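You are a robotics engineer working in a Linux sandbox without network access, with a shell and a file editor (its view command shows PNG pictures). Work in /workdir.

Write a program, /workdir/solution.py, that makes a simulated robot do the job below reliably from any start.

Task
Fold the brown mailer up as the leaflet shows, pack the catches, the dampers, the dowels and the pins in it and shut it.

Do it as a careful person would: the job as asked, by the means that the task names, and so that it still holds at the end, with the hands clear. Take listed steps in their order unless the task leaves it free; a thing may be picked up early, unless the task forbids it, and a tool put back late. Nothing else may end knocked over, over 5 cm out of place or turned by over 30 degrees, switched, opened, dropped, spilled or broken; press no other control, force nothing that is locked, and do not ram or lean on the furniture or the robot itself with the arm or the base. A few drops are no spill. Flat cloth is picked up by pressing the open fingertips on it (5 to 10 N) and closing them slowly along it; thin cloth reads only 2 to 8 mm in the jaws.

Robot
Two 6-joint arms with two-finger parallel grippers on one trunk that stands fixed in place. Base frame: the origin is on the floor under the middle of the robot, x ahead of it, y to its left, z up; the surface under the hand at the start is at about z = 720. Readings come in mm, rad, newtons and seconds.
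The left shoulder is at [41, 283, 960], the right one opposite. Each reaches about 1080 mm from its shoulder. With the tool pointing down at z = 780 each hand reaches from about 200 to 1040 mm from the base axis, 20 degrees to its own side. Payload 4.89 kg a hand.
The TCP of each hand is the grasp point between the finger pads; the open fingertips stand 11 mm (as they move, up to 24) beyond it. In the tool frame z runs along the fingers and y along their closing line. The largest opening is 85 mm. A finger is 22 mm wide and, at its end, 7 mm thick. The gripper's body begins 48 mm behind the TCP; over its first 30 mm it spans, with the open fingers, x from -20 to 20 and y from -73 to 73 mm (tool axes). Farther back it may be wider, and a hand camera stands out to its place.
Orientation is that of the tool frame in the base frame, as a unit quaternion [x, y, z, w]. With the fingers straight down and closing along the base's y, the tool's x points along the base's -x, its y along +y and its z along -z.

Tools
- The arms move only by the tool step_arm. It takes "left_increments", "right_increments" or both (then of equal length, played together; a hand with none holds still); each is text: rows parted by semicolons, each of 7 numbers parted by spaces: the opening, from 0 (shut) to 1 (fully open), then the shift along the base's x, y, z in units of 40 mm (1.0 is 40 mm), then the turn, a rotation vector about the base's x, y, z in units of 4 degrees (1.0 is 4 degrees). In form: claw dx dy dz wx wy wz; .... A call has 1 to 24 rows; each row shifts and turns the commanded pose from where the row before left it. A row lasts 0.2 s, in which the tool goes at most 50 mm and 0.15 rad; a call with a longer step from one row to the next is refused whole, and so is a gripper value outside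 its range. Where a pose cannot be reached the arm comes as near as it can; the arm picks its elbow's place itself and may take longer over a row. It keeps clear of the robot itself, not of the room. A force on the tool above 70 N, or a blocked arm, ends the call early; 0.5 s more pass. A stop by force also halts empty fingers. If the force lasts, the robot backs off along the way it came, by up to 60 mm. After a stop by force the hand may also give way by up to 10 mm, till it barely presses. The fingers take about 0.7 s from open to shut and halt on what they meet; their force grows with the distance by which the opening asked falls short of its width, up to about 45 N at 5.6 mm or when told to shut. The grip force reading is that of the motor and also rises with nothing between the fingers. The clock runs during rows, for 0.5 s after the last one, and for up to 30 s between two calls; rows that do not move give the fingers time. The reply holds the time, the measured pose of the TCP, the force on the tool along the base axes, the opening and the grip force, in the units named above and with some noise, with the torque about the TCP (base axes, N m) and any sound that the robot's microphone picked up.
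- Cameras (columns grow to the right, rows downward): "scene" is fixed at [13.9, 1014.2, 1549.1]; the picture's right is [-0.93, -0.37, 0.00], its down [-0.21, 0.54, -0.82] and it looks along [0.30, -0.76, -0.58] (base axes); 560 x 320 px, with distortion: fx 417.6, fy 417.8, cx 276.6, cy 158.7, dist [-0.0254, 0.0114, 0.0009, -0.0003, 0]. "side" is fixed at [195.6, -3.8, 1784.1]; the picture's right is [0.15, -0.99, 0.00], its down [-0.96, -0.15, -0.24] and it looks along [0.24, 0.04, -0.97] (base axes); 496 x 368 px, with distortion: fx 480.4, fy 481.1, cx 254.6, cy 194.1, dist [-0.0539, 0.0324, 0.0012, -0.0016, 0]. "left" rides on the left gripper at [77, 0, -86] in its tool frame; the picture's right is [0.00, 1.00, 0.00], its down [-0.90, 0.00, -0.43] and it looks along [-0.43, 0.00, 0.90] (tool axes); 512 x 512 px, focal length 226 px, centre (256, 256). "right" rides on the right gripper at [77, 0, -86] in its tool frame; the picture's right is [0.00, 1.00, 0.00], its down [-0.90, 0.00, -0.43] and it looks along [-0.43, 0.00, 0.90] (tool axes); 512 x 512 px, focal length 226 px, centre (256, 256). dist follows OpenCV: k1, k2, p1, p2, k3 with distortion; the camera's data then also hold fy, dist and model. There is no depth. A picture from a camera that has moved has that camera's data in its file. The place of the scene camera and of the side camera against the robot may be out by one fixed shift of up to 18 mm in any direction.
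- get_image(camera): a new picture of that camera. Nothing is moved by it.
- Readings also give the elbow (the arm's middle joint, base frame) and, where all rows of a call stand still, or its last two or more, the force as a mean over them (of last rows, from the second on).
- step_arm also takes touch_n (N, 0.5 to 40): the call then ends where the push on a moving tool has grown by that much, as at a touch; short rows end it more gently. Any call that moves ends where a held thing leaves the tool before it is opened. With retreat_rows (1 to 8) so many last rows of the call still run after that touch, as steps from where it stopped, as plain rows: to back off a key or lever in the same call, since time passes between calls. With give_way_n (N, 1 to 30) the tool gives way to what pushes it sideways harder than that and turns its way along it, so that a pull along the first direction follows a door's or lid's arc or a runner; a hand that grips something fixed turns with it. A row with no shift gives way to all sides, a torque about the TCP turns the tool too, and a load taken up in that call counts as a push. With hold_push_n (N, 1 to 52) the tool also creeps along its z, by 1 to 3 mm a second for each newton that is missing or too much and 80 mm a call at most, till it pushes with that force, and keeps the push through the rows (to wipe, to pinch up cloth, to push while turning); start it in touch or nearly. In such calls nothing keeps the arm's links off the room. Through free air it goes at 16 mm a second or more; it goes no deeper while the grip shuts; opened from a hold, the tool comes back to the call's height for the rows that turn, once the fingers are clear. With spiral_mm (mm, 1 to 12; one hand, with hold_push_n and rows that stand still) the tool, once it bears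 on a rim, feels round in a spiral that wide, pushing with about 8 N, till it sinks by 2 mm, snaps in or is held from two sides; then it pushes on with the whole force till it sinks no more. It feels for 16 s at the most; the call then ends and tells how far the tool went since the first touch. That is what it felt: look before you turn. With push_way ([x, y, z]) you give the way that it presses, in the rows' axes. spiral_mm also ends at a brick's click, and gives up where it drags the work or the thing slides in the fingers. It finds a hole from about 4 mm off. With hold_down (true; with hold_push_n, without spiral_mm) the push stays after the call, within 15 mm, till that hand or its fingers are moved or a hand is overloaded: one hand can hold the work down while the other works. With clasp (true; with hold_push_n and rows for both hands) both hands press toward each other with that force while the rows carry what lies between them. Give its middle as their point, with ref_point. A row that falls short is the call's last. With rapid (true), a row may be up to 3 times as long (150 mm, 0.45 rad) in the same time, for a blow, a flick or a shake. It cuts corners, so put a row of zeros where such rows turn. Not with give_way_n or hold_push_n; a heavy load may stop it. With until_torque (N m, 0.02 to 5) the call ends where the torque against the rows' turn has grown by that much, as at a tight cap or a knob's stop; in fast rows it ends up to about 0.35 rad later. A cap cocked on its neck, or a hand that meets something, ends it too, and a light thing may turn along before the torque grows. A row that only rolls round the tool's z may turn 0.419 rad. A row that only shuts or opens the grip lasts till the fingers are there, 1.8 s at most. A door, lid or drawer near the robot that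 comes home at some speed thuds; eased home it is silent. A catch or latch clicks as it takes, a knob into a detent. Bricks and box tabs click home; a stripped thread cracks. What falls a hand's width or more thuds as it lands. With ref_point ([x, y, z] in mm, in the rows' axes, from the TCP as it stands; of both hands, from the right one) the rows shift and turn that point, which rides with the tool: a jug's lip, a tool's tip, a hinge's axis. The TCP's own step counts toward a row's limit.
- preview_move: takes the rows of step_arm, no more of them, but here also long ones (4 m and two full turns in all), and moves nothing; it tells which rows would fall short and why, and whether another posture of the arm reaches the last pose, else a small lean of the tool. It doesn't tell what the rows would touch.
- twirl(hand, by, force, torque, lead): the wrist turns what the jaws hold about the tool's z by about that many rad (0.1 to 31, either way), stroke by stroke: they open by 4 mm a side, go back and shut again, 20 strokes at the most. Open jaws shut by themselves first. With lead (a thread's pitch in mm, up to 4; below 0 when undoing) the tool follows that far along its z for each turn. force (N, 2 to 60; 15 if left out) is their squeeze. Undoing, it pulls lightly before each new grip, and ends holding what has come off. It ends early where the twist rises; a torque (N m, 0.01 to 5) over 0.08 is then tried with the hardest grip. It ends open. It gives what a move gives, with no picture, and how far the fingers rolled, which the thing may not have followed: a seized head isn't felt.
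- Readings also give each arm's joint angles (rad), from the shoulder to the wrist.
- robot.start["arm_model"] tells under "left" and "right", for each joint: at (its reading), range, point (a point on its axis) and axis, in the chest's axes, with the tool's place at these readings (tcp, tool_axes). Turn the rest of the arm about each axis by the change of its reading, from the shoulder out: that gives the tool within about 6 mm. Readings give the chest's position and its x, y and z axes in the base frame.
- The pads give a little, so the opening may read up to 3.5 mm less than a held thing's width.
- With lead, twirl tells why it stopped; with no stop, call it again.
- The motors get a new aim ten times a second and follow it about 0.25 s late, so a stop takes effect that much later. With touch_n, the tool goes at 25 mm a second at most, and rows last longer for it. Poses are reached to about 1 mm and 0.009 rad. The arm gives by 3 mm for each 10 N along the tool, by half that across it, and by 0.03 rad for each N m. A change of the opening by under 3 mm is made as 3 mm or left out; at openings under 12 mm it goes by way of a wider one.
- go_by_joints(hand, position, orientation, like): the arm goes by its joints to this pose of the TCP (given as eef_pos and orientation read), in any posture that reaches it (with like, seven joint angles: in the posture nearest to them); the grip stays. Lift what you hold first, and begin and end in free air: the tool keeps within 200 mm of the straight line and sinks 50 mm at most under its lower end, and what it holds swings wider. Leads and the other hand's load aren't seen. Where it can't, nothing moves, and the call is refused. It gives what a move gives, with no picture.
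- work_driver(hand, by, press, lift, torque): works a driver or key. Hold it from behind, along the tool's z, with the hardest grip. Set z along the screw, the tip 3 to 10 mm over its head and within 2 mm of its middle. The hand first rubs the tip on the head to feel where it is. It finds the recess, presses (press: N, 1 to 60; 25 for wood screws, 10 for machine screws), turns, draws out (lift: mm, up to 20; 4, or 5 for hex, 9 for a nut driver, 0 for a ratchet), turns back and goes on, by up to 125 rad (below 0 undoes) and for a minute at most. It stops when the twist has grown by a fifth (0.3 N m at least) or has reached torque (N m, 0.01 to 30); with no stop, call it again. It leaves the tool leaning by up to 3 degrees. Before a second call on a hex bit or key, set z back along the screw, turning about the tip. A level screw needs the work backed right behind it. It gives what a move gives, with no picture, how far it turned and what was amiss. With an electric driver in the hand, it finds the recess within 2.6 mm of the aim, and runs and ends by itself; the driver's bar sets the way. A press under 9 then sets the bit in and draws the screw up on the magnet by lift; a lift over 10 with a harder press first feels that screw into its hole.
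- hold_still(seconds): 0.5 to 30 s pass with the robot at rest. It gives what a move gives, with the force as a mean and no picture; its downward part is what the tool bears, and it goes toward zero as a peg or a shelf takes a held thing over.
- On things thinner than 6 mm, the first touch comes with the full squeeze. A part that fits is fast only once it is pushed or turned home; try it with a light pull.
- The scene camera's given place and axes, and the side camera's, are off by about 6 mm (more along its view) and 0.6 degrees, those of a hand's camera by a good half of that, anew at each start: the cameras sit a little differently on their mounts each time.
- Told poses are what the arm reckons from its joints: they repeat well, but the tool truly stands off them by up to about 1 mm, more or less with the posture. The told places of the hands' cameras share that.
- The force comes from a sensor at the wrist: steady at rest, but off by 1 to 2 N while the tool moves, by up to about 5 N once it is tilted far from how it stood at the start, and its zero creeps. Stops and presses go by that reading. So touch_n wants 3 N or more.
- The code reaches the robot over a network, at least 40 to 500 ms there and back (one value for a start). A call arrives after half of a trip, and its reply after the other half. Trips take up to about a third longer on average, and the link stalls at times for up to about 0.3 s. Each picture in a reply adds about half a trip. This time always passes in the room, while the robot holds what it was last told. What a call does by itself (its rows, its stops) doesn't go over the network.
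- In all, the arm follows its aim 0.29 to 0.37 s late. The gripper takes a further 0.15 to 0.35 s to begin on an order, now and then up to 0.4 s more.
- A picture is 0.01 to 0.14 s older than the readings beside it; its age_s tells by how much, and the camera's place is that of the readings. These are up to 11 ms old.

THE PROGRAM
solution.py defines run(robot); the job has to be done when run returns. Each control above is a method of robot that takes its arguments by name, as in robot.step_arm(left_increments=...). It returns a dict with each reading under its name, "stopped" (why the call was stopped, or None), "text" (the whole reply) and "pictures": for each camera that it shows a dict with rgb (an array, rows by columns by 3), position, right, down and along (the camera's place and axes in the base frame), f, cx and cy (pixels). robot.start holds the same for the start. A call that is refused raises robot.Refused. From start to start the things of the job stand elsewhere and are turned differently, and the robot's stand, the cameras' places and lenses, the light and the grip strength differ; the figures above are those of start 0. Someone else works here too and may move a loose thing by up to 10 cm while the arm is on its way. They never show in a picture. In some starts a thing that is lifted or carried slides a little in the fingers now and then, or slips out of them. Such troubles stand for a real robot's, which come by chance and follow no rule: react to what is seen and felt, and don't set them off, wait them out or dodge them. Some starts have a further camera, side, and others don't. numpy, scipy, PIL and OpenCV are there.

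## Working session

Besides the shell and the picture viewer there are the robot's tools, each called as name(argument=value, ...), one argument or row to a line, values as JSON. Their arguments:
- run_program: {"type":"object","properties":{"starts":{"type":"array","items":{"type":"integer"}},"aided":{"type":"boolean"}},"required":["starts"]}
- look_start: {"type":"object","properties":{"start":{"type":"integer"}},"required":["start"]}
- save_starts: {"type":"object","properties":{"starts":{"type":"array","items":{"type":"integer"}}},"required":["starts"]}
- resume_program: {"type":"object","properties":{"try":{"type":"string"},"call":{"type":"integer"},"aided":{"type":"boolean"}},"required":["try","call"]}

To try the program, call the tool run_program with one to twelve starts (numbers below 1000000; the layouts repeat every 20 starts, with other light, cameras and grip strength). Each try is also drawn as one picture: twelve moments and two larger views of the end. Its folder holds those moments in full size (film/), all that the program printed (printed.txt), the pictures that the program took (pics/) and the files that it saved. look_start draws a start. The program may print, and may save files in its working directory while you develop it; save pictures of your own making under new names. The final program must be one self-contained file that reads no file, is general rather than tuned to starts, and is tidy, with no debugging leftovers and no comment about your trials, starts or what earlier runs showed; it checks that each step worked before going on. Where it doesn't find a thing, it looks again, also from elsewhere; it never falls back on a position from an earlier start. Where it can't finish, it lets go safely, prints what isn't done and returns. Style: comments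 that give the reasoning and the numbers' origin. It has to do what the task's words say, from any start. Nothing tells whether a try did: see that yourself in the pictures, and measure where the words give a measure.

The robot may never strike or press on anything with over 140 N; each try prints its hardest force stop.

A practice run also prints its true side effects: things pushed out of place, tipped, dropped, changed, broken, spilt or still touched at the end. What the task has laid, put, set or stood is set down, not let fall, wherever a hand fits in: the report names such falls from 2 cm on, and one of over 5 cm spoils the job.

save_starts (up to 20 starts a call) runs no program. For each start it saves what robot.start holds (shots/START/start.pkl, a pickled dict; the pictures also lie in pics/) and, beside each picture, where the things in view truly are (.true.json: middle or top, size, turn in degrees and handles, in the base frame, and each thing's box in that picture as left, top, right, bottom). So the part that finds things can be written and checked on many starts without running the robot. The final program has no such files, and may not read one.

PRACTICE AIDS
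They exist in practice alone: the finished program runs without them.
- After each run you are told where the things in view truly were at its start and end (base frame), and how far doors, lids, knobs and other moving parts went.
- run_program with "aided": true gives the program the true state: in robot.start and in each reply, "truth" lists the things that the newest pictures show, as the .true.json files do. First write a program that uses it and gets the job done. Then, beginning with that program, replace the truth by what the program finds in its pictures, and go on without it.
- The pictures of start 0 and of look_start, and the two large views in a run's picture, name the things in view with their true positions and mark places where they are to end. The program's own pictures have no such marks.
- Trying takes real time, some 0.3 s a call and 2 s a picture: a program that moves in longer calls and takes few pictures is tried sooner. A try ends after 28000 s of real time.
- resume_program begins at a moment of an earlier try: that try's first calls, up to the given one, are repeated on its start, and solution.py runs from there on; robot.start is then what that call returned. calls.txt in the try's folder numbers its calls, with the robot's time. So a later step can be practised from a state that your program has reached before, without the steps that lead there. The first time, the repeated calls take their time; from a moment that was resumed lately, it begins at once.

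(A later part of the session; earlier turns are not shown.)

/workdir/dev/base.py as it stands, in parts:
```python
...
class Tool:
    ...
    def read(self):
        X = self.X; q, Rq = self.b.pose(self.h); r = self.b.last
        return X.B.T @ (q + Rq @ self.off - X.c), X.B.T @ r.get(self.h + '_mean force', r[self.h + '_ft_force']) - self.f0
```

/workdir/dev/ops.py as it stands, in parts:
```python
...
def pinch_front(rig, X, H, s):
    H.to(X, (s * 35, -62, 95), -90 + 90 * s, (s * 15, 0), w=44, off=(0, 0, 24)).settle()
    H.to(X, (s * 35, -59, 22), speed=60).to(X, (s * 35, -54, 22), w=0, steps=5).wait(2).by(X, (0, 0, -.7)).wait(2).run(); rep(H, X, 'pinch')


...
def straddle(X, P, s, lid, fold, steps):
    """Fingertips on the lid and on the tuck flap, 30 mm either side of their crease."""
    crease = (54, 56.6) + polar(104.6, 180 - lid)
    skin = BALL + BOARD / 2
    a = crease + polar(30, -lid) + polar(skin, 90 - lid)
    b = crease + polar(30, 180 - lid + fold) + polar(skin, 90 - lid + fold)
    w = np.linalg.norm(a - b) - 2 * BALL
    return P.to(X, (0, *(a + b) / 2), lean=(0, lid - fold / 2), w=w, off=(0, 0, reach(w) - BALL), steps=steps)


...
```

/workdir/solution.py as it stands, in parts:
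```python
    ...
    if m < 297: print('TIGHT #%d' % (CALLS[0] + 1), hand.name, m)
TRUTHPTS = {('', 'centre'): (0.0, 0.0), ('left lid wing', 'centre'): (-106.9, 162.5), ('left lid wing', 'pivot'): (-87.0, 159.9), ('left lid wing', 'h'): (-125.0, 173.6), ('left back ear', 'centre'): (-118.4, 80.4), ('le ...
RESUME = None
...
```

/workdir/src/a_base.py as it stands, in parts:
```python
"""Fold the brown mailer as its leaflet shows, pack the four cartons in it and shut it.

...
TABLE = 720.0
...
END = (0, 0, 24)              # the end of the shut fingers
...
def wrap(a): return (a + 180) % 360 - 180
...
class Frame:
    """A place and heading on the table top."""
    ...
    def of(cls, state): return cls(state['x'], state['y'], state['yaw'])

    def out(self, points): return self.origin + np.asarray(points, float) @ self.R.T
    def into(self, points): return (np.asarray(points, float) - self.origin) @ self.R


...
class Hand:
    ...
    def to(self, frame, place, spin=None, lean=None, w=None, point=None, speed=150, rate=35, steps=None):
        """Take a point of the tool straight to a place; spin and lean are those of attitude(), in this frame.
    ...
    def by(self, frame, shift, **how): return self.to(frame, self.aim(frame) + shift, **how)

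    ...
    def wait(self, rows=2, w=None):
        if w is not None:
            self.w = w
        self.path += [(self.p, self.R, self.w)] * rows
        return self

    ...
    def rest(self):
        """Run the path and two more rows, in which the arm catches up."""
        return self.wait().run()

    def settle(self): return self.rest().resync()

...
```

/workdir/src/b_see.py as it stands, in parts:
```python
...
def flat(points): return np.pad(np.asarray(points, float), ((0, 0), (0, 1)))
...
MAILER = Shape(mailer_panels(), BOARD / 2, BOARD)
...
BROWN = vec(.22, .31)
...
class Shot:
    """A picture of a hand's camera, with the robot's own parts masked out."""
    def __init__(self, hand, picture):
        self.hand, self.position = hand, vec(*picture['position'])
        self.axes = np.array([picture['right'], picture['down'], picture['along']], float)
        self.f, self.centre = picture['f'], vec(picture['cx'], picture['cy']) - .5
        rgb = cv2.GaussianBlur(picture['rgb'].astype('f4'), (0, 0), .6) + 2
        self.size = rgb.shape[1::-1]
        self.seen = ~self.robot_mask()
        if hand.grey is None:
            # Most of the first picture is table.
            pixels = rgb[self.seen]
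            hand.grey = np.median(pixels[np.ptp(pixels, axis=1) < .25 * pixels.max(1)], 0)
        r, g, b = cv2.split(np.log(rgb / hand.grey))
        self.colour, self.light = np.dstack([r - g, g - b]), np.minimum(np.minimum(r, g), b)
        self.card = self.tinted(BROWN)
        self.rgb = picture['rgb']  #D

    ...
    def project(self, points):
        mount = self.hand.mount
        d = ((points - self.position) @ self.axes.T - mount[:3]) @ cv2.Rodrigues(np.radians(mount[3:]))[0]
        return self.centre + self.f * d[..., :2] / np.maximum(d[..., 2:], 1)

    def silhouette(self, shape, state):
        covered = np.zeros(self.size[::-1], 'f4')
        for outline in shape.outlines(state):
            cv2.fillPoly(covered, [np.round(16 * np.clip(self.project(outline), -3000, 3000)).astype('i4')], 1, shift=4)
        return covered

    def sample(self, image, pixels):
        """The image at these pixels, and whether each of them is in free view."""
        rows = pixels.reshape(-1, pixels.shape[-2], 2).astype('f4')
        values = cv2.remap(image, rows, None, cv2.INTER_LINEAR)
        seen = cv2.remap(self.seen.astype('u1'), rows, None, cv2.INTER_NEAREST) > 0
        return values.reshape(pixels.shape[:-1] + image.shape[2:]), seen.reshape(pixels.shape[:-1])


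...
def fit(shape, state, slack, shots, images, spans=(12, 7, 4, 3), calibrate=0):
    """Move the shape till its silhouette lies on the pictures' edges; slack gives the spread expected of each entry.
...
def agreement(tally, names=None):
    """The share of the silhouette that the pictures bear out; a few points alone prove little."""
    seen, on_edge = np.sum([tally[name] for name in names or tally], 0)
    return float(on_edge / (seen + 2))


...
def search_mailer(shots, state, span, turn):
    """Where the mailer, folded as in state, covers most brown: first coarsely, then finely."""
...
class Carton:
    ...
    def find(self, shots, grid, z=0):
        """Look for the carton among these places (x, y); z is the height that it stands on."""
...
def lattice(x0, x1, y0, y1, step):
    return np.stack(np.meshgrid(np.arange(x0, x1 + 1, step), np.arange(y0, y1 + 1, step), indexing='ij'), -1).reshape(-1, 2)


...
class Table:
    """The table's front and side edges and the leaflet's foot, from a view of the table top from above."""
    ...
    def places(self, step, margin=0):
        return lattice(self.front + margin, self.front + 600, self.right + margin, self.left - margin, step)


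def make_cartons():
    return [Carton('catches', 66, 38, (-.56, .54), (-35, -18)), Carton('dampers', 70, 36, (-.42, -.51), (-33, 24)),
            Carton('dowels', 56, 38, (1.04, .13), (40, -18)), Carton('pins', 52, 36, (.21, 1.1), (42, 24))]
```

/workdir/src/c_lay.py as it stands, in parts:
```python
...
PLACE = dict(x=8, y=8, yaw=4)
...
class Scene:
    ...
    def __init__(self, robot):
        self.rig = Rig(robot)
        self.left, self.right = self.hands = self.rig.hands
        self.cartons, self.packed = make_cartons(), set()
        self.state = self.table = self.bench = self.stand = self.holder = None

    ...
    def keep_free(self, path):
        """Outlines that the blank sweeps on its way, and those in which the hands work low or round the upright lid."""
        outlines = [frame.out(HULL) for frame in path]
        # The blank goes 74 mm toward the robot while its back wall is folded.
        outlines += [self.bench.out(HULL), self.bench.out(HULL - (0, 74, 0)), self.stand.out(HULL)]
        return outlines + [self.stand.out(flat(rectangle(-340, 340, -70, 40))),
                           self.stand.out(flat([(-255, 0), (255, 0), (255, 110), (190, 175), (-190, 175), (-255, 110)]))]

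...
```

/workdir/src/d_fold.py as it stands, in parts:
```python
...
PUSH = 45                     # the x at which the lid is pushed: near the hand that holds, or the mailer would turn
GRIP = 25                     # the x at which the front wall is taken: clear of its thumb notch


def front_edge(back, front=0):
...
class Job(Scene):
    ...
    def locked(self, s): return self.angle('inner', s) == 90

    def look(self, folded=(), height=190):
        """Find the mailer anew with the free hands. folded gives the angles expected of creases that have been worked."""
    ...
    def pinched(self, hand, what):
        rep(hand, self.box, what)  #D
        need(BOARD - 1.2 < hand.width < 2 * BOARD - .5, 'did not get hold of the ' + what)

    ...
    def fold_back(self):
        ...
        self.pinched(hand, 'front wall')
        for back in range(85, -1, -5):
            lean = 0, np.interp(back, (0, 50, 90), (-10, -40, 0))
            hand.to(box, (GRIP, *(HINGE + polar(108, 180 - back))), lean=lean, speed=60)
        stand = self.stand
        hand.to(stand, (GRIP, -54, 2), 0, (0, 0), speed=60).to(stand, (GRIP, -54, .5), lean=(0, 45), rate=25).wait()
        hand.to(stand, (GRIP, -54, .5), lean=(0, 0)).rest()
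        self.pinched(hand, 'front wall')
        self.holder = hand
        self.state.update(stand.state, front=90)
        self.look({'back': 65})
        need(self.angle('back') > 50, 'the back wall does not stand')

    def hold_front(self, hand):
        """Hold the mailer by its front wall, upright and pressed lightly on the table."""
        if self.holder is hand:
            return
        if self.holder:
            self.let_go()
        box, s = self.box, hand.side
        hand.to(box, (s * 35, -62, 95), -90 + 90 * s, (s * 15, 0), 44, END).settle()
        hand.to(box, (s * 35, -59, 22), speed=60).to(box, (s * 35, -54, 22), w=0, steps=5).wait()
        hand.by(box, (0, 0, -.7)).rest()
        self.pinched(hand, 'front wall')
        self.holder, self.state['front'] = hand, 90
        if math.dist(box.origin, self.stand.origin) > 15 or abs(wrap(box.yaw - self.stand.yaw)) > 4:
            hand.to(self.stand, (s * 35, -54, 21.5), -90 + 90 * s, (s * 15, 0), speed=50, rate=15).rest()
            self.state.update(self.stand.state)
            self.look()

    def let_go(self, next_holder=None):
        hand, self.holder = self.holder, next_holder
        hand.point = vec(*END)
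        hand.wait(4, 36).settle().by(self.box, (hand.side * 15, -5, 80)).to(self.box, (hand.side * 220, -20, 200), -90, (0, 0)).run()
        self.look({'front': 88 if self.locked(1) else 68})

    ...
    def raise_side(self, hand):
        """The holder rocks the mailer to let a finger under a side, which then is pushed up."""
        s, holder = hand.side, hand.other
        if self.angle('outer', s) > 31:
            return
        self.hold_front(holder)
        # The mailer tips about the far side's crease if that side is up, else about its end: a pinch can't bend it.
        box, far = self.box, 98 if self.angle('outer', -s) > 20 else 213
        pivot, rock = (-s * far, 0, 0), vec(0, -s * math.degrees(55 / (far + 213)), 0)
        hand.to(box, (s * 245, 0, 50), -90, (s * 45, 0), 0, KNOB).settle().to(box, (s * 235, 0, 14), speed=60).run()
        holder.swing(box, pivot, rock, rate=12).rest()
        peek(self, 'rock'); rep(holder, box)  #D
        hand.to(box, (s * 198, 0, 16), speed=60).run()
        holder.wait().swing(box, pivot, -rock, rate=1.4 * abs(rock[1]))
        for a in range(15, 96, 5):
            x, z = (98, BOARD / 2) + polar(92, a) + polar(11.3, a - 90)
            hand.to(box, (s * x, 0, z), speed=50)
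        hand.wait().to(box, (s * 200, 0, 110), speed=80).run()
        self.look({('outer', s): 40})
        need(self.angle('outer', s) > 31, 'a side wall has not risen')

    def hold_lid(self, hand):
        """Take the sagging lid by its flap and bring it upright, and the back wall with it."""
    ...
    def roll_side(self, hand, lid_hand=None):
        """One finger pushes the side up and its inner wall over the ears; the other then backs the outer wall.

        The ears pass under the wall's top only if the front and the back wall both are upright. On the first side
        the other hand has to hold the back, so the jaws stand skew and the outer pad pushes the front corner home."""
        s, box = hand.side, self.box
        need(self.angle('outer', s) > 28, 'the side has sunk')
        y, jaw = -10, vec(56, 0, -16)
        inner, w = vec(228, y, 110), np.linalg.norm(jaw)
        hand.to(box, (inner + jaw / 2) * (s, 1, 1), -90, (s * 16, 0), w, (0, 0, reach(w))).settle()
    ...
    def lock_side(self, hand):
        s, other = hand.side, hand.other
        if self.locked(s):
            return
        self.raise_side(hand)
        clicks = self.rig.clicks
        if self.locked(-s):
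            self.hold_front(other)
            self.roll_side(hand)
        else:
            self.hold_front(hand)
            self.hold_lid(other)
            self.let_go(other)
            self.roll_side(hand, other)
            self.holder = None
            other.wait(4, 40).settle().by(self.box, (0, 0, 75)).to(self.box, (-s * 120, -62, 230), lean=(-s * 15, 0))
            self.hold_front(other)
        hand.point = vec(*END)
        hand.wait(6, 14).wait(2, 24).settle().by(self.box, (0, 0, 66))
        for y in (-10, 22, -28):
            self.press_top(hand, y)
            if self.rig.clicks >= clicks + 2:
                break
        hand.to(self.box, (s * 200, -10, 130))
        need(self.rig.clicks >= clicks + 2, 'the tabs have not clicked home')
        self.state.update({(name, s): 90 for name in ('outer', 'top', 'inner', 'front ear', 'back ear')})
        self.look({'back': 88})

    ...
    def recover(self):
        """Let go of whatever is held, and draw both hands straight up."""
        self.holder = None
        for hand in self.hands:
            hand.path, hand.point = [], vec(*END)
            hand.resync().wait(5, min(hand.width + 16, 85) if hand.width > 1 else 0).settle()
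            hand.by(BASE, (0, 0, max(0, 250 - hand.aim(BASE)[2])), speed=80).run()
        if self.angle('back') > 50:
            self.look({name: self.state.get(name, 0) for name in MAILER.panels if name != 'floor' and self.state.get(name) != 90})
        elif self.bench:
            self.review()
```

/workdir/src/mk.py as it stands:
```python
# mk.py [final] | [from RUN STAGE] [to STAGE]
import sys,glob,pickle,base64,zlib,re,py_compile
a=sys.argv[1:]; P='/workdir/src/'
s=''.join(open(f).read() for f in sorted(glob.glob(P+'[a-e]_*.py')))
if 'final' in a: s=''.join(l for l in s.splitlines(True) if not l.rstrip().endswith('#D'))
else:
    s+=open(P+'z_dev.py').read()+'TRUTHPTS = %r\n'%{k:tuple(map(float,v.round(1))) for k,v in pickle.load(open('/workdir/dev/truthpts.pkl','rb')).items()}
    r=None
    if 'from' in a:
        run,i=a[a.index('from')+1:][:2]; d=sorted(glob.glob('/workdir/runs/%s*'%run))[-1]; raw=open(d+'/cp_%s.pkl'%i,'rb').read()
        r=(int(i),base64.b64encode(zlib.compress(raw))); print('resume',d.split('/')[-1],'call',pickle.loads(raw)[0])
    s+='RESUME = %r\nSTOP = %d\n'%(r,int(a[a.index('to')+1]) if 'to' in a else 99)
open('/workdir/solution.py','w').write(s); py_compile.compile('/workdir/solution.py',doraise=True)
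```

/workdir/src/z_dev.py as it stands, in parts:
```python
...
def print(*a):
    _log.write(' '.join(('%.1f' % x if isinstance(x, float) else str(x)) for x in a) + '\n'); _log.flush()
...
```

View /tmp/w.png

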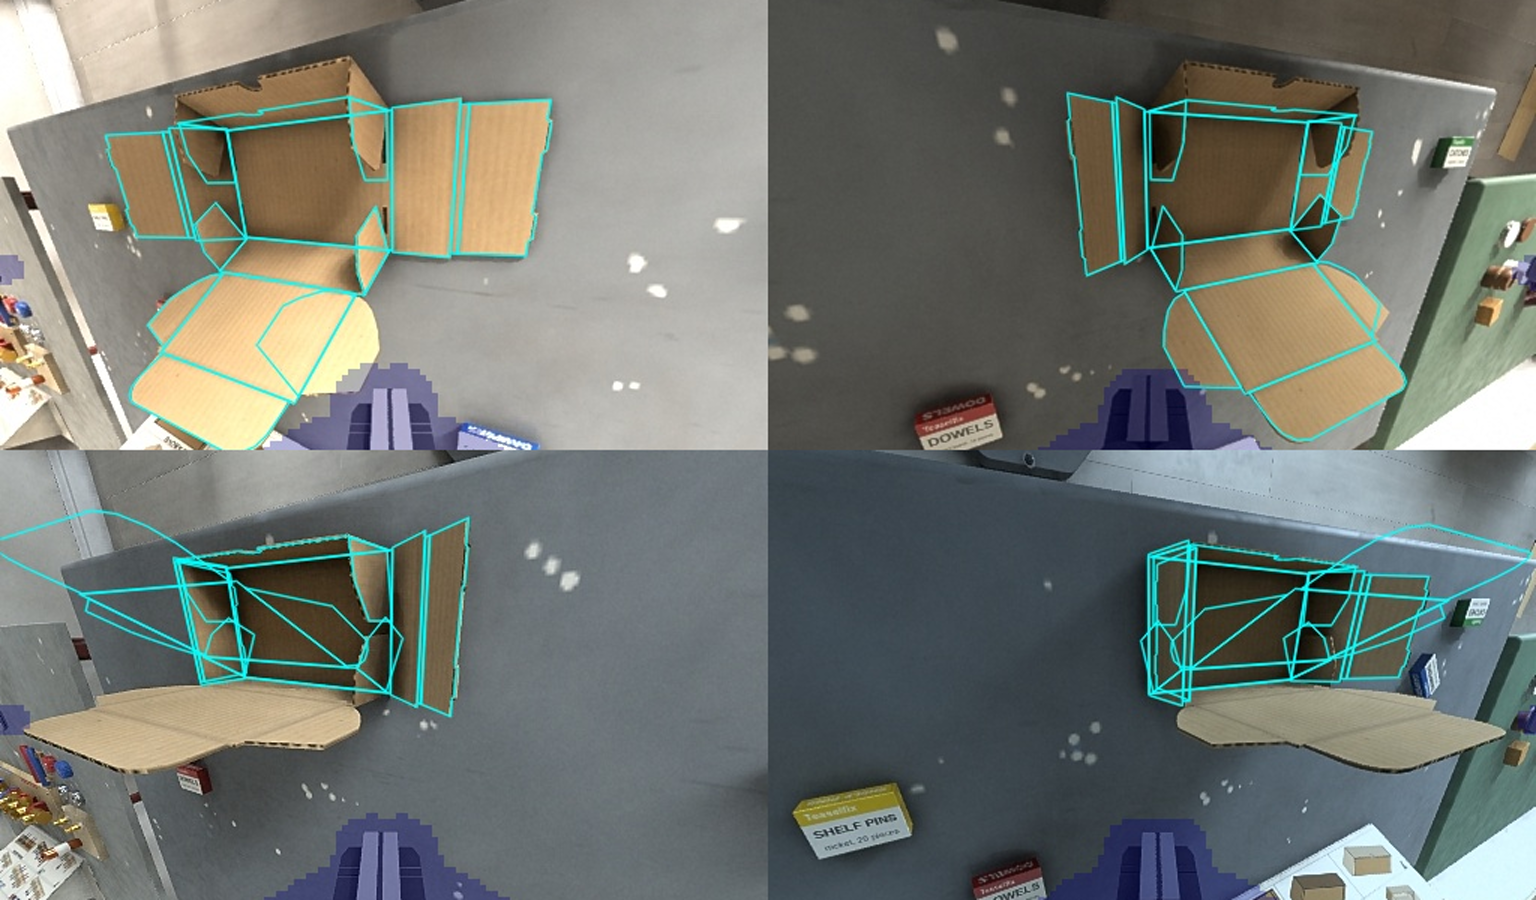

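```bash
cd /workdir; ls dev; cat > dev/off.py <<'E'
import pickle,glob,sys,os,types
S=''.join(l for f in sorted(glob.glob('/workdir/src/[a-d]_*.py')) for l in open(f) if not l.rstrip().endswith('#D'))
exec(S)
np.set_printoptions(suppress=True,precision=2,linewidth=200)
class H:
    pass
def load(f):
    q,sh,t=pickle.load(open(f,'rb')); hands={}; out=[]
    for name,mount,grey,pos,axes,fo,png,seen in sh:
        h=hands.setdefault(name,H()); h.name,h.mount,h.grey=name,mount,grey
        rgb=cv2.imdecode(png,1); m=np.unpackbits(seen).reshape(512,512)>0
        Shot.robot_mask=lambda self,m=m:~m
        s=Shot(h,dict(position=pos,right=axes[0],down=axes[1],along=axes[2],f=fo,cx=256,cy=256,rgb=rgb)); s.rgb=rgb; out.append(s)
    return q,out,t
def truth_state(q,t):
    q=dict(q)
    for n,v in t.items():
        if 'now' not in v: continue
        w=n.replace('brown mailer ','').split(); s={'left':-1,'right':1}.get(w[0])
        k={'front wall':'front','back wall':'back','lid':'lid','tuck flap':'flap','outer wall':'outer','wall top':'top','inner wall':'inner','lid wing':'wing'}.get(' '.join(w[1:] if s else w),' '.join(w[1:]))
        q[(k,s) if s else k]=v['now']
    return q
E
python3 - <<'E'
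exec(open('/workdir/dev/off.py').read())
rows=[]
for f in ('061_start24/fit_153','061_start31/fit_161'):
    q,sh,t=load('/workdir/runs/%s.pkl'%f)
    rows.append(np.hstack([(s.card[30:330]*255).astype('u1') for s in sh]))
    for s in sh: print(f,s.hand.grey)
q,sh,t=load('/workdir/runs/061_start31/fit_161.pkl')
for s,pts in zip(sh,([(120,225),(60,215),(200,215),(200,140),(290,120),(400,200),(100,120)],[(400,215),(300,215),(450,220),(300,140),(200,200),(420,280)])):
    for x,y in pts: print(s.hand.name,x,y,s.rgb[y-2:y+3,x-2:x+3].mean((0,1)),s.colour[y-2:y+3,x-2:x+3].mean((0,1)),s.card[y-2:y+3,x-2:x+3].mean())
cv2.imwrite('/tmp/w.png',np.vstack(rows))
E
```

```text
base.py
col.py
dbg.py
e1.py
e2.py
e3.py
e4.py
e5.py
e6.py
e7.py
geo.py
lay.py
lib.py
log.sh
main.py
mk.sh
off.py
ops.py
ortho.py
see.py
see2.py
t1.py
t2.py
t3.py
t4.py
t5.py
t6.py
truthpts.pkl
v.py
061_start24/fit_153 [119.47 111.43 101.01]
061_start24/fit_153 [97.46 96.13 90.6 ]
061_start31/fit_161 [139.14 141.33 140.48]
061_start31/fit_161 [107.34 118.1  116.49]
left 120 225 [202.72 181.96 146.08] [0.12 0.21] 0.63844424
left 60 215 [193.64 173.88 138.6 ] [0.12 0.22] 0.6544555
left 200 215 [207.44 185.16 148.6 ] [0.13 0.21] 0.6466057
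left 200 140 [77.   59.   36.52] [0.27 0.45] 1.0
left 290 120 [114.16  96.52  71.88] [0.18 0.28] 0.88134336
left 400 200 [107.6  116.12 121.48] [-0.06 -0.05] 0.0
left 100 120 [77.12 81.84 83.44] [-0.04 -0.03] 0.0
right 400 215 [147.68 145.32 126.24] [0.11 0.13] 0.43894005
right 300 215 [139.96 135.88 113.28] [0.12 0.17] 0.54542214
right 450 220 [164.44 160.88 137.64] [0.12 0.14] 0.4785126
right 300 140 [59.8  50.48 33.36] [0.26 0.38] 1.0
right 200 200 [54.84 64.32 69.88] [-0.06 -0.09] 0.0
right 420 280 [105.96 125.   139.32] [-0.07 -0.12] 0.0
```

View /tmp/w.png

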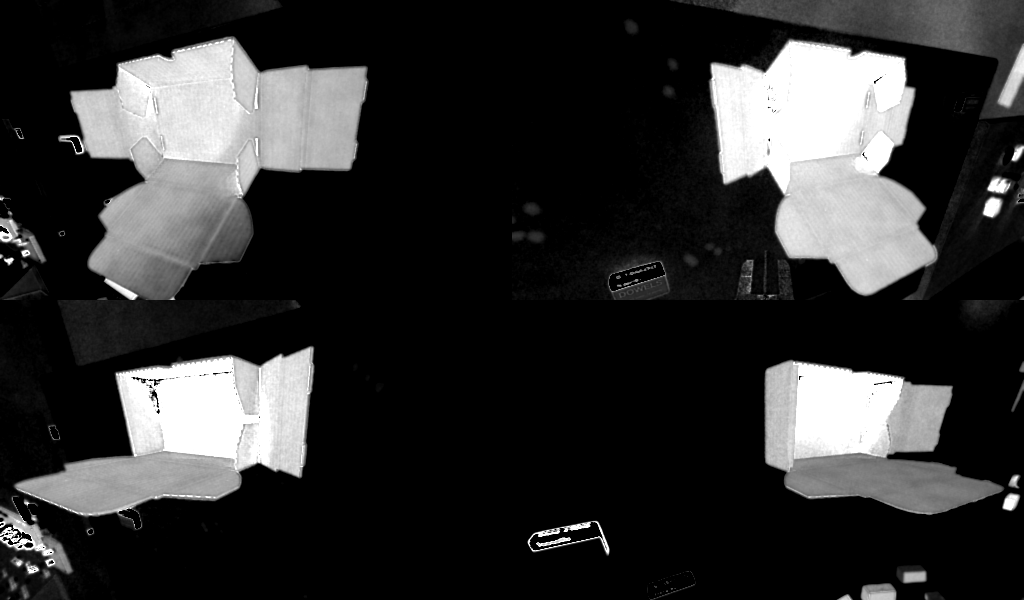

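```bash
cd /workdir; cat > dev/t7.py <<'E'
exec(open('/workdir/dev/off.py').read())
for d in sorted(glob.glob('/workdir/runs/0[56]*')):
    if d.split('/')[-1][:3] not in ('055','058','060','061'): continue
    R={'left':[],'right':[]}
    for f in sorted(glob.glob(d+'/fit_*.pkl'))[::2]:
        q,sh,t=load(f); q=truth_state(q,t)
        for s in sh[-2:]:
            sil=s.silhouette(MAILER,q)
            ins=(cv2.erode(sil,np.ones((9,9)))>.5)&s.seen
            pts=flat(lattice(480,760,-450,450,8))+(0,0,TABLE); px=s.project(pts)[None]
            o,seen=s.sample(cv2.dilate(sil,np.ones((15,15))),px); c,_=s.sample(s.colour,px); ok=seen[0]&(o[0]<.1)
            if ok.sum()<100 or ins.sum()<3000: continue
            c=c[0][ok]; m=np.median(c,0); st=lambda c:(c-m)@BROWN/(BROWN@BROWN)
            k=st(s.colour[ins])
            R[s.hand.name].append((m@BROWN/(BROWN@BROWN),np.percentile(st(c),90),np.percentile(k,10),np.median(k),(s.rgb[ins][:,0]>248).mean()))
    print(d[-10:],*['%s tab %5.2f..%5.2f p90 %.2f card10 %.2f med %.2f..%.2f clip %.2f |'%(n[0],a[:,0].min(),a[:,0].max(),np.percentile(a[:,1],90),np.percentile(a[:,2],10),a[:,3].min(),a[:,3].max(),a[:,4].max()) for n,a in ((n,np.array(v)) for n,v in R.items()) if len(a)])
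E
python3 dev/t7.py
```

```text
55_start21 l tab -0.06..-0.01 p90 0.53 card10 0.81 med 0.95..1.04 clip 0.00 | r tab -0.12..-0.04 p90 0.44 card10 0.76 med 0.91..1.03 clip 0.00 |
55_start23 l tab -0.16..-0.11 p90 0.09 card10 0.79 med 0.95..1.10 clip 0.00 | r tab -0.04.. 0.01 p90 0.06 card10 0.79 med 0.95..1.06 clip 0.00 |
55_start27 l tab -0.19..-0.17 p90 0.08 card10 0.84 med 0.94..1.04 clip 0.00 | r tab -0.16..-0.12 p90 0.11 card10 0.81 med 0.93..1.09 clip 0.00 |
55_start34 l tab  0.00.. 0.03 p90 0.12 card10 0.80 med 0.95..0.99 clip 0.00 | r tab  0.02.. 0.05 p90 0.09 card10 0.79 med 0.94..1.07 clip 0.00 |
58_start21 l tab -0.06..-0.03 p90 0.14 card10 0.72 med 0.95..1.08 clip 0.00 | r tab -0.12..-0.06 p90 0.11 card10 0.66 med 0.90..1.03 clip 0.00 |
58_start23 l tab -0.16..-0.11 p90 0.09 card10 0.31 med 0.82..1.13 clip 0.00 | r tab -0.04.. 0.00 p90 0.06 card10 0.27 med 0.86..1.05 clip 0.00 |
58_start27 l tab -0.20..-0.17 p90 0.10 card10 0.78 med 0.94..1.06 clip 0.00 | r tab -0.20..-0.12 p90 0.11 card10 0.79 med 0.93..1.17 clip 0.00 |
58_start29 l tab -0.03.. 0.02 p90 0.97 card10 0.69 med 0.94..1.09 clip 0.00 | r tab -0.11..-0.04 p90 0.23 card10 0.68 med 0.88..1.00 clip 0.00 |
58_start32 l tab -0.16..-0.12 p90 0.11 card10 0.70 med 0.88..1.07 clip 0.00 | r tab -0.14..-0.06 p90 0.11 card10 0.67 med 0.87..1.05 clip 0.00 |
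58_start35 l tab -0.04.. 0.00 p90 0.18 card10 0.47 med 0.91..1.27 clip 0.00 | r tab  0.03.. 0.08 p90 0.12 card10 0.45 med 0.85..1.03 clip 0.00 |
60_start22 l tab -0.09..-0.07 p90 0.09 card10 0.90 med 0.94..0.99 clip 0.00 | r tab -0.17..-0.11 p90 0.19 card10 0.91 med 0.95..1.03 clip 0.00 |
60_start25 l tab -0.18..-0.16 p90 0.07 card10 0.38 med 0.89..1.05 clip 0.00 | r tab -0.16..-0.09 p90 0.08 card10 0.32 med 0.88..1.08 clip 0.00 |
60_start27 l tab -0.20..-0.17 p90 0.09 card10 0.37 med 0.88..1.08 clip 0.00 | r tab -0.20..-0.11 p90 0.10 card10 0.32 med 0.87..1.05 clip 0.00 |
60_start28 l tab -0.11..-0.06 p90 0.09 card10 0.39 med 0.97..1.16 clip 0.00 | r tab -0.04.. 0.03 p90 0.07 card10 0.40 med 0.96..1.18 clip 0.00 |
60_start30 l tab -0.01.. 0.04 p90 0.14 card10 0.55 med 0.93..1.10 clip 0.00 | r tab -0.09..-0.05 p90 0.12 card10 0.58 med 0.92..1.14 clip 0.00 |
60_start39 l tab  0.01.. 0.04 p90 0.23 card10 0.75 med 0.95..1.25 clip 0.00 | r tab  0.01.. 0.05 p90 0.22 card10 0.69 med 0.91..1.34 clip 0.00 |
61_start22 l tab -0.11..-0.07 p90 0.53 card10 0.85 med 0.94..1.00 clip 0.00 | r tab -0.17..-0.02 p90 0.88 card10 0.54 med 0.85..1.02 clip 0.00 |
61_start24 l tab -0.24..-0.18 p90 0.10 card10 0.42 med 0.84..1.07 clip 0.25 | r tab -0.05.. 0.01 p90 0.11 card10 0.38 med 0.86..1.09 clip 0.00 |
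61_start26 l tab -0.02.. 0.01 p90 0.12 card10 0.38 med 0.84..1.06 clip 0.00 | r tab -0.02.. 0.01 p90 0.08 card10 0.33 med 0.85..1.10 clip 0.00 |
61_start30 l tab  0.00.. 0.04 p90 0.14 card10 0.50 med 0.92..1.12 clip 0.00 | r tab -0.09..-0.06 p90 0.12 card10 0.52 med 0.92..1.18 clip 0.00 |
61_start31 l tab -0.15..-0.13 p90 0.12 card10 0.50 med 0.91..1.06 clip 0.00 | r tab -0.36..-0.30 p90 0.10 card10 0.49 med 0.92..1.13 clip 0.00 |
61_start39 l tab  0.01.. 0.04 p90 0.30 card10 0.34 med 0.85..1.09 clip 0.00 | r tab  0.01.. 0.05 p90 0.24 card10 0.30 med 0.83..1.06 clip 0.00 |
```

```bash
cd /workdir; cat > dev/sub.py <<'E'
def sub(f,a,b):
    f='/workdir/src/'+{'a':'a_base','b':'b_see','c':'c_lay','d':'d_fold','e':'e_main','z':'z_dev'}[f]+'.py'
    s=open(f).read(); assert s.count(a)==1,(f,a,s.count(a)); open(f,'w').write(s.replace(a,b))
E
python3 - <<'E'
exec(open('/workdir/dev/sub.py').read())
sub('b',"""            # Most of the first picture is table.
            pixels = rgb[self.seen]
            hand.grey = np.median(pixels[np.ptp(pixels, axis=1) < .25 * pixels.max(1)], 0)
""","""            # This stretch is table wherever the robot stands. The blank covers a third of it at most, and is redder.
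            pixels, seen = self.sample(rgb, self.project(flat(lattice(480, 760, -450, 450, 8)) + (0, 0, TABLE)))
            pixels = pixels[seen]
            warmth = pixels[:, 0] / pixels[:, 2]
            hand.grey = np.median(pixels[warmth < 1.25 * np.percentile(warmth, 20)], 0)
""")
E
cat > dev/t8.py <<'E'
exec(open('/workdir/dev/off.py').read())
done=set()
for f in sorted(glob.glob('/workdir/runs/0[56]*/fit_010.pkl'))[::-1]:
    st=f.split('/')[-2].split('_')[1]
    if st in done: continue
    done.add(st)
    q,sh,t=pickle.load(open(f,'rb')); hands={}; out=[]; old={}
    for name,mount,grey,pos,axes,fo,png,seen in sh:
        if name not in hands: h=hands[name]=H(); h.name,h.mount,h.grey=name,np.zeros(6),None; old[name]=grey
        m=np.unpackbits(seen).reshape(512,512)>0; Shot.robot_mask=lambda self,m=m:~m
        out.append(Shot(hands[name],dict(position=pos,right=axes[0],down=axes[1],along=axes[2],f=fo,cx=256,cy=256,rgb=cv2.imdecode(png,1))))
    state=search_mailer(out,dict(x=540,y=0,yaw=0),260,180)
    state,tally=fit(MAILER,state,PLACE,out,[s.card for s in out],(12,7,4,3,3),calibrate=1)
    T=Table(out); cs=make_cartons(); ok=[c.find(out,T.places(6)) for c in cs]
    e=Frame.of(q).into(Frame.of(state).origin)[:2]
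    print(st,'%.2f'%agreement(tally),e.round(1),T.front,T.left,T.right,T.found,T.leaflet.origin[:2],T.leaflet.yaw,all(ok),np.log([hands[n].grey[1]/old[n][1] for n in hands]))
E
python3 dev/t8.py
```

```text
start39 0.99 [-0. -0.] 252.0 609.0 -591.0 True [702.  10.] 0.0 True [-0.03 -0.02]
start31 1.00 [ 0.7 -0.2] 453.0 708.0 -489.0 True [908. 180.] 4.0 True [-0.32 -0.26]
start30 0.99 [0.2 0.1] 402.0 657.0 -540.0 True [862. -70.] 2.0 True [-0.29 -0.26]
start26 0.99 [ 0. -0.] 351.0 657.0 -540.0 True [770. 160.] 10.0 True [-0.19 -0.13]
start24 0.98 [-0.5  0.1] 402.0 507.0 -687.0 True [ 844. -130.] -8.0 True [0.34 0.23]
start22 0.98 [ 0.2 -0.5] 405.0 606.0 -585.0 True [828.  50.] 15.0 True [-0.29 -0.31]
start28 0.99 [ 0.2 -0. ] 402.0 510.0 -690.0 True [847. -30.] -4.0 True [-0.03 -0.08]
start27 0.99 [-0.   0.1] 453.0 609.0 -588.0 True [889.  40.] 5.0 True [-0.3  -0.25]
start25 0.99 [ 0.3 -0.2] 453.0 477.0 -687.0 True [910. -80.] -6.0 True [-0.22 -0.23]
start35 0.99 [-0.  0.] 303.0 561.0 -636.0 True [725.  20.] 10.0 True [-0.22 -0.15]
start32 0.98 [ 0.  -0.3] 453.0 558.0 -639.0 True [922.  50.] -1.0 True [-0.07 -0.11]
start29 1.00 [0.3 0.3] 255.0 555.0 -642.0 True [675. -70.] -4.0 True [-0.06 -0.02]
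start23 0.98 [-0.2  0.2] 303.0 507.0 -690.0 True [ 754. -160.] -4.0 True [ 0.02 -0.04]
start21 0.99 [0.1 0. ] 402.0 609.0 -594.0 True [824.  90.] 6.0 True [-0.18 -0.2 ]
start34 0.98 [-0.  0.] 303.0 609.0 -588.0 True [749. -20.] 0.0 True [-0.19 -0.09]
start8 1.00 [0.2 0. ] 402.0 507.0 -690.0 True [847. -30.] -4.0 True [-0.12 -0.1 ]
start7 0.97 [-0.   0.2] 453.0 609.0 -585.0 True [889.  40.] 5.0 True [-0.03 -0.32]
start2 0.98 [ 0.2 -0.4] 402.0 606.0 -591.0 True [829.  50.] 17.0 True [-0.35 -0.43]
start19 0.99 [0. 0.] 255.0 603.0 -591.0 True [703.  10.] 0.0 True [-0.06 -0.05]
start0 0.99 [-0. -0.] 252.0 558.0 -639.0 True [655. -70.] -15.0 True [-0.03  0.  ]
```

```bash
cd /workdir; python3 - <<'E'
exec(open('/workdir/dev/sub.py').read())
s=open('/workdir/src/d_fold.py').read()
a=s.index("    def hold_front(self, hand):"); b=s.index("    def let_go(")
s=s[:a]+'''    def pinch_front(self, hand, x=HOLD):
        """Hold the mailer by its front wall, upright and pressed lightly on the table; x counts toward the hand's side."""
        box, s = self.box, hand.side
        hand.to(box, (s * x, -62, 95), -90 + 90 * s, (s * 15, 0), 44, END).settle()
        hand.to(box, (s * x, -59, 22), speed=60).to(box, (s * x, -54, 22), w=0, steps=5).wait()
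        hand.by(box, (0, 0, -.7)).rest()
        self.pinched(hand, 'front wall')
        self.holder, self.grip, self.state['front'] = hand, x, 90

    def hold_front(self, hand, x=HOLD):
        """Change to this hold, and bring the mailer back to its stand if it has wandered."""
        if (self.holder, self.grip) == (hand, x):
            return
        if self.holder:
            self.let_go()
        self.pinch_front(hand, x)
        s, stand = hand.side, self.stand
        if math.dist(self.box.origin, stand.origin) > 15 or abs(wrap(self.box.yaw - stand.yaw)) > 4:
            hand.to(stand, (s * x, -54, 21.5), -90 + 90 * s, (s * 15, 0), speed=50, rate=15).rest()
            self.state.update(stand.state)
            self.look()

'''+s[b:]
open('/workdir/src/d_fold.py','w').write(s)
sub('d',"""GRIP = 25                     # the x at which the front wall is taken: clear of its thumb notch
""","""GRIP = 25                     # the x at which the front wall is taken: clear of its thumb notch
HOLD = 35                     # the same where the other hand works inside the mailer, and needs room
""")
sub('d',"""        self.holder = hand
        self.state.update(stand.state, front=90)""","""        self.holder, self.grip = hand, HOLD
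        self.state.update(stand.state, front=90)""")
sub('d',"""        self.hold_front(holder)
        # The mailer tips about the far side's crease if that side is up, else about its end: a pinch can't bend it.
""","""        # A pinch can't bear much twist. So it is on the side that rises, and the mailer tips by its own weight:
        # about the far side's crease if that side is up, else about its end.
        self.hold_front(holder, -GRIP)
""")
sub('d',"""            self.hold_front(hand)
            self.hold_lid(other)""","""            if self.holder is not hand:
                self.hold_front(hand)
            self.hold_lid(other)""")
sub('d',"""lean=(-s * 15, 0))
            self.hold_front(other)""","""lean=(-s * 15, 0))
            self.pinch_front(other)""")
sub('c',"self.stand = self.holder = None","self.stand = self.holder = self.grip = None")
sub('d',"""            self.look({name: self.state.get(name, 0) for name in MAILER.panels if name != 'floor' and self.state.get(name) != 90})
""","""            self.look({'front': 88 if self.locked(1) else 68,
                       **{name: angle for name, angle in self.state.items() if name in MAILER.panels and 20 < angle != 90}})
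""")
E
python3 src/mk.py
```

```text
(no output)
```

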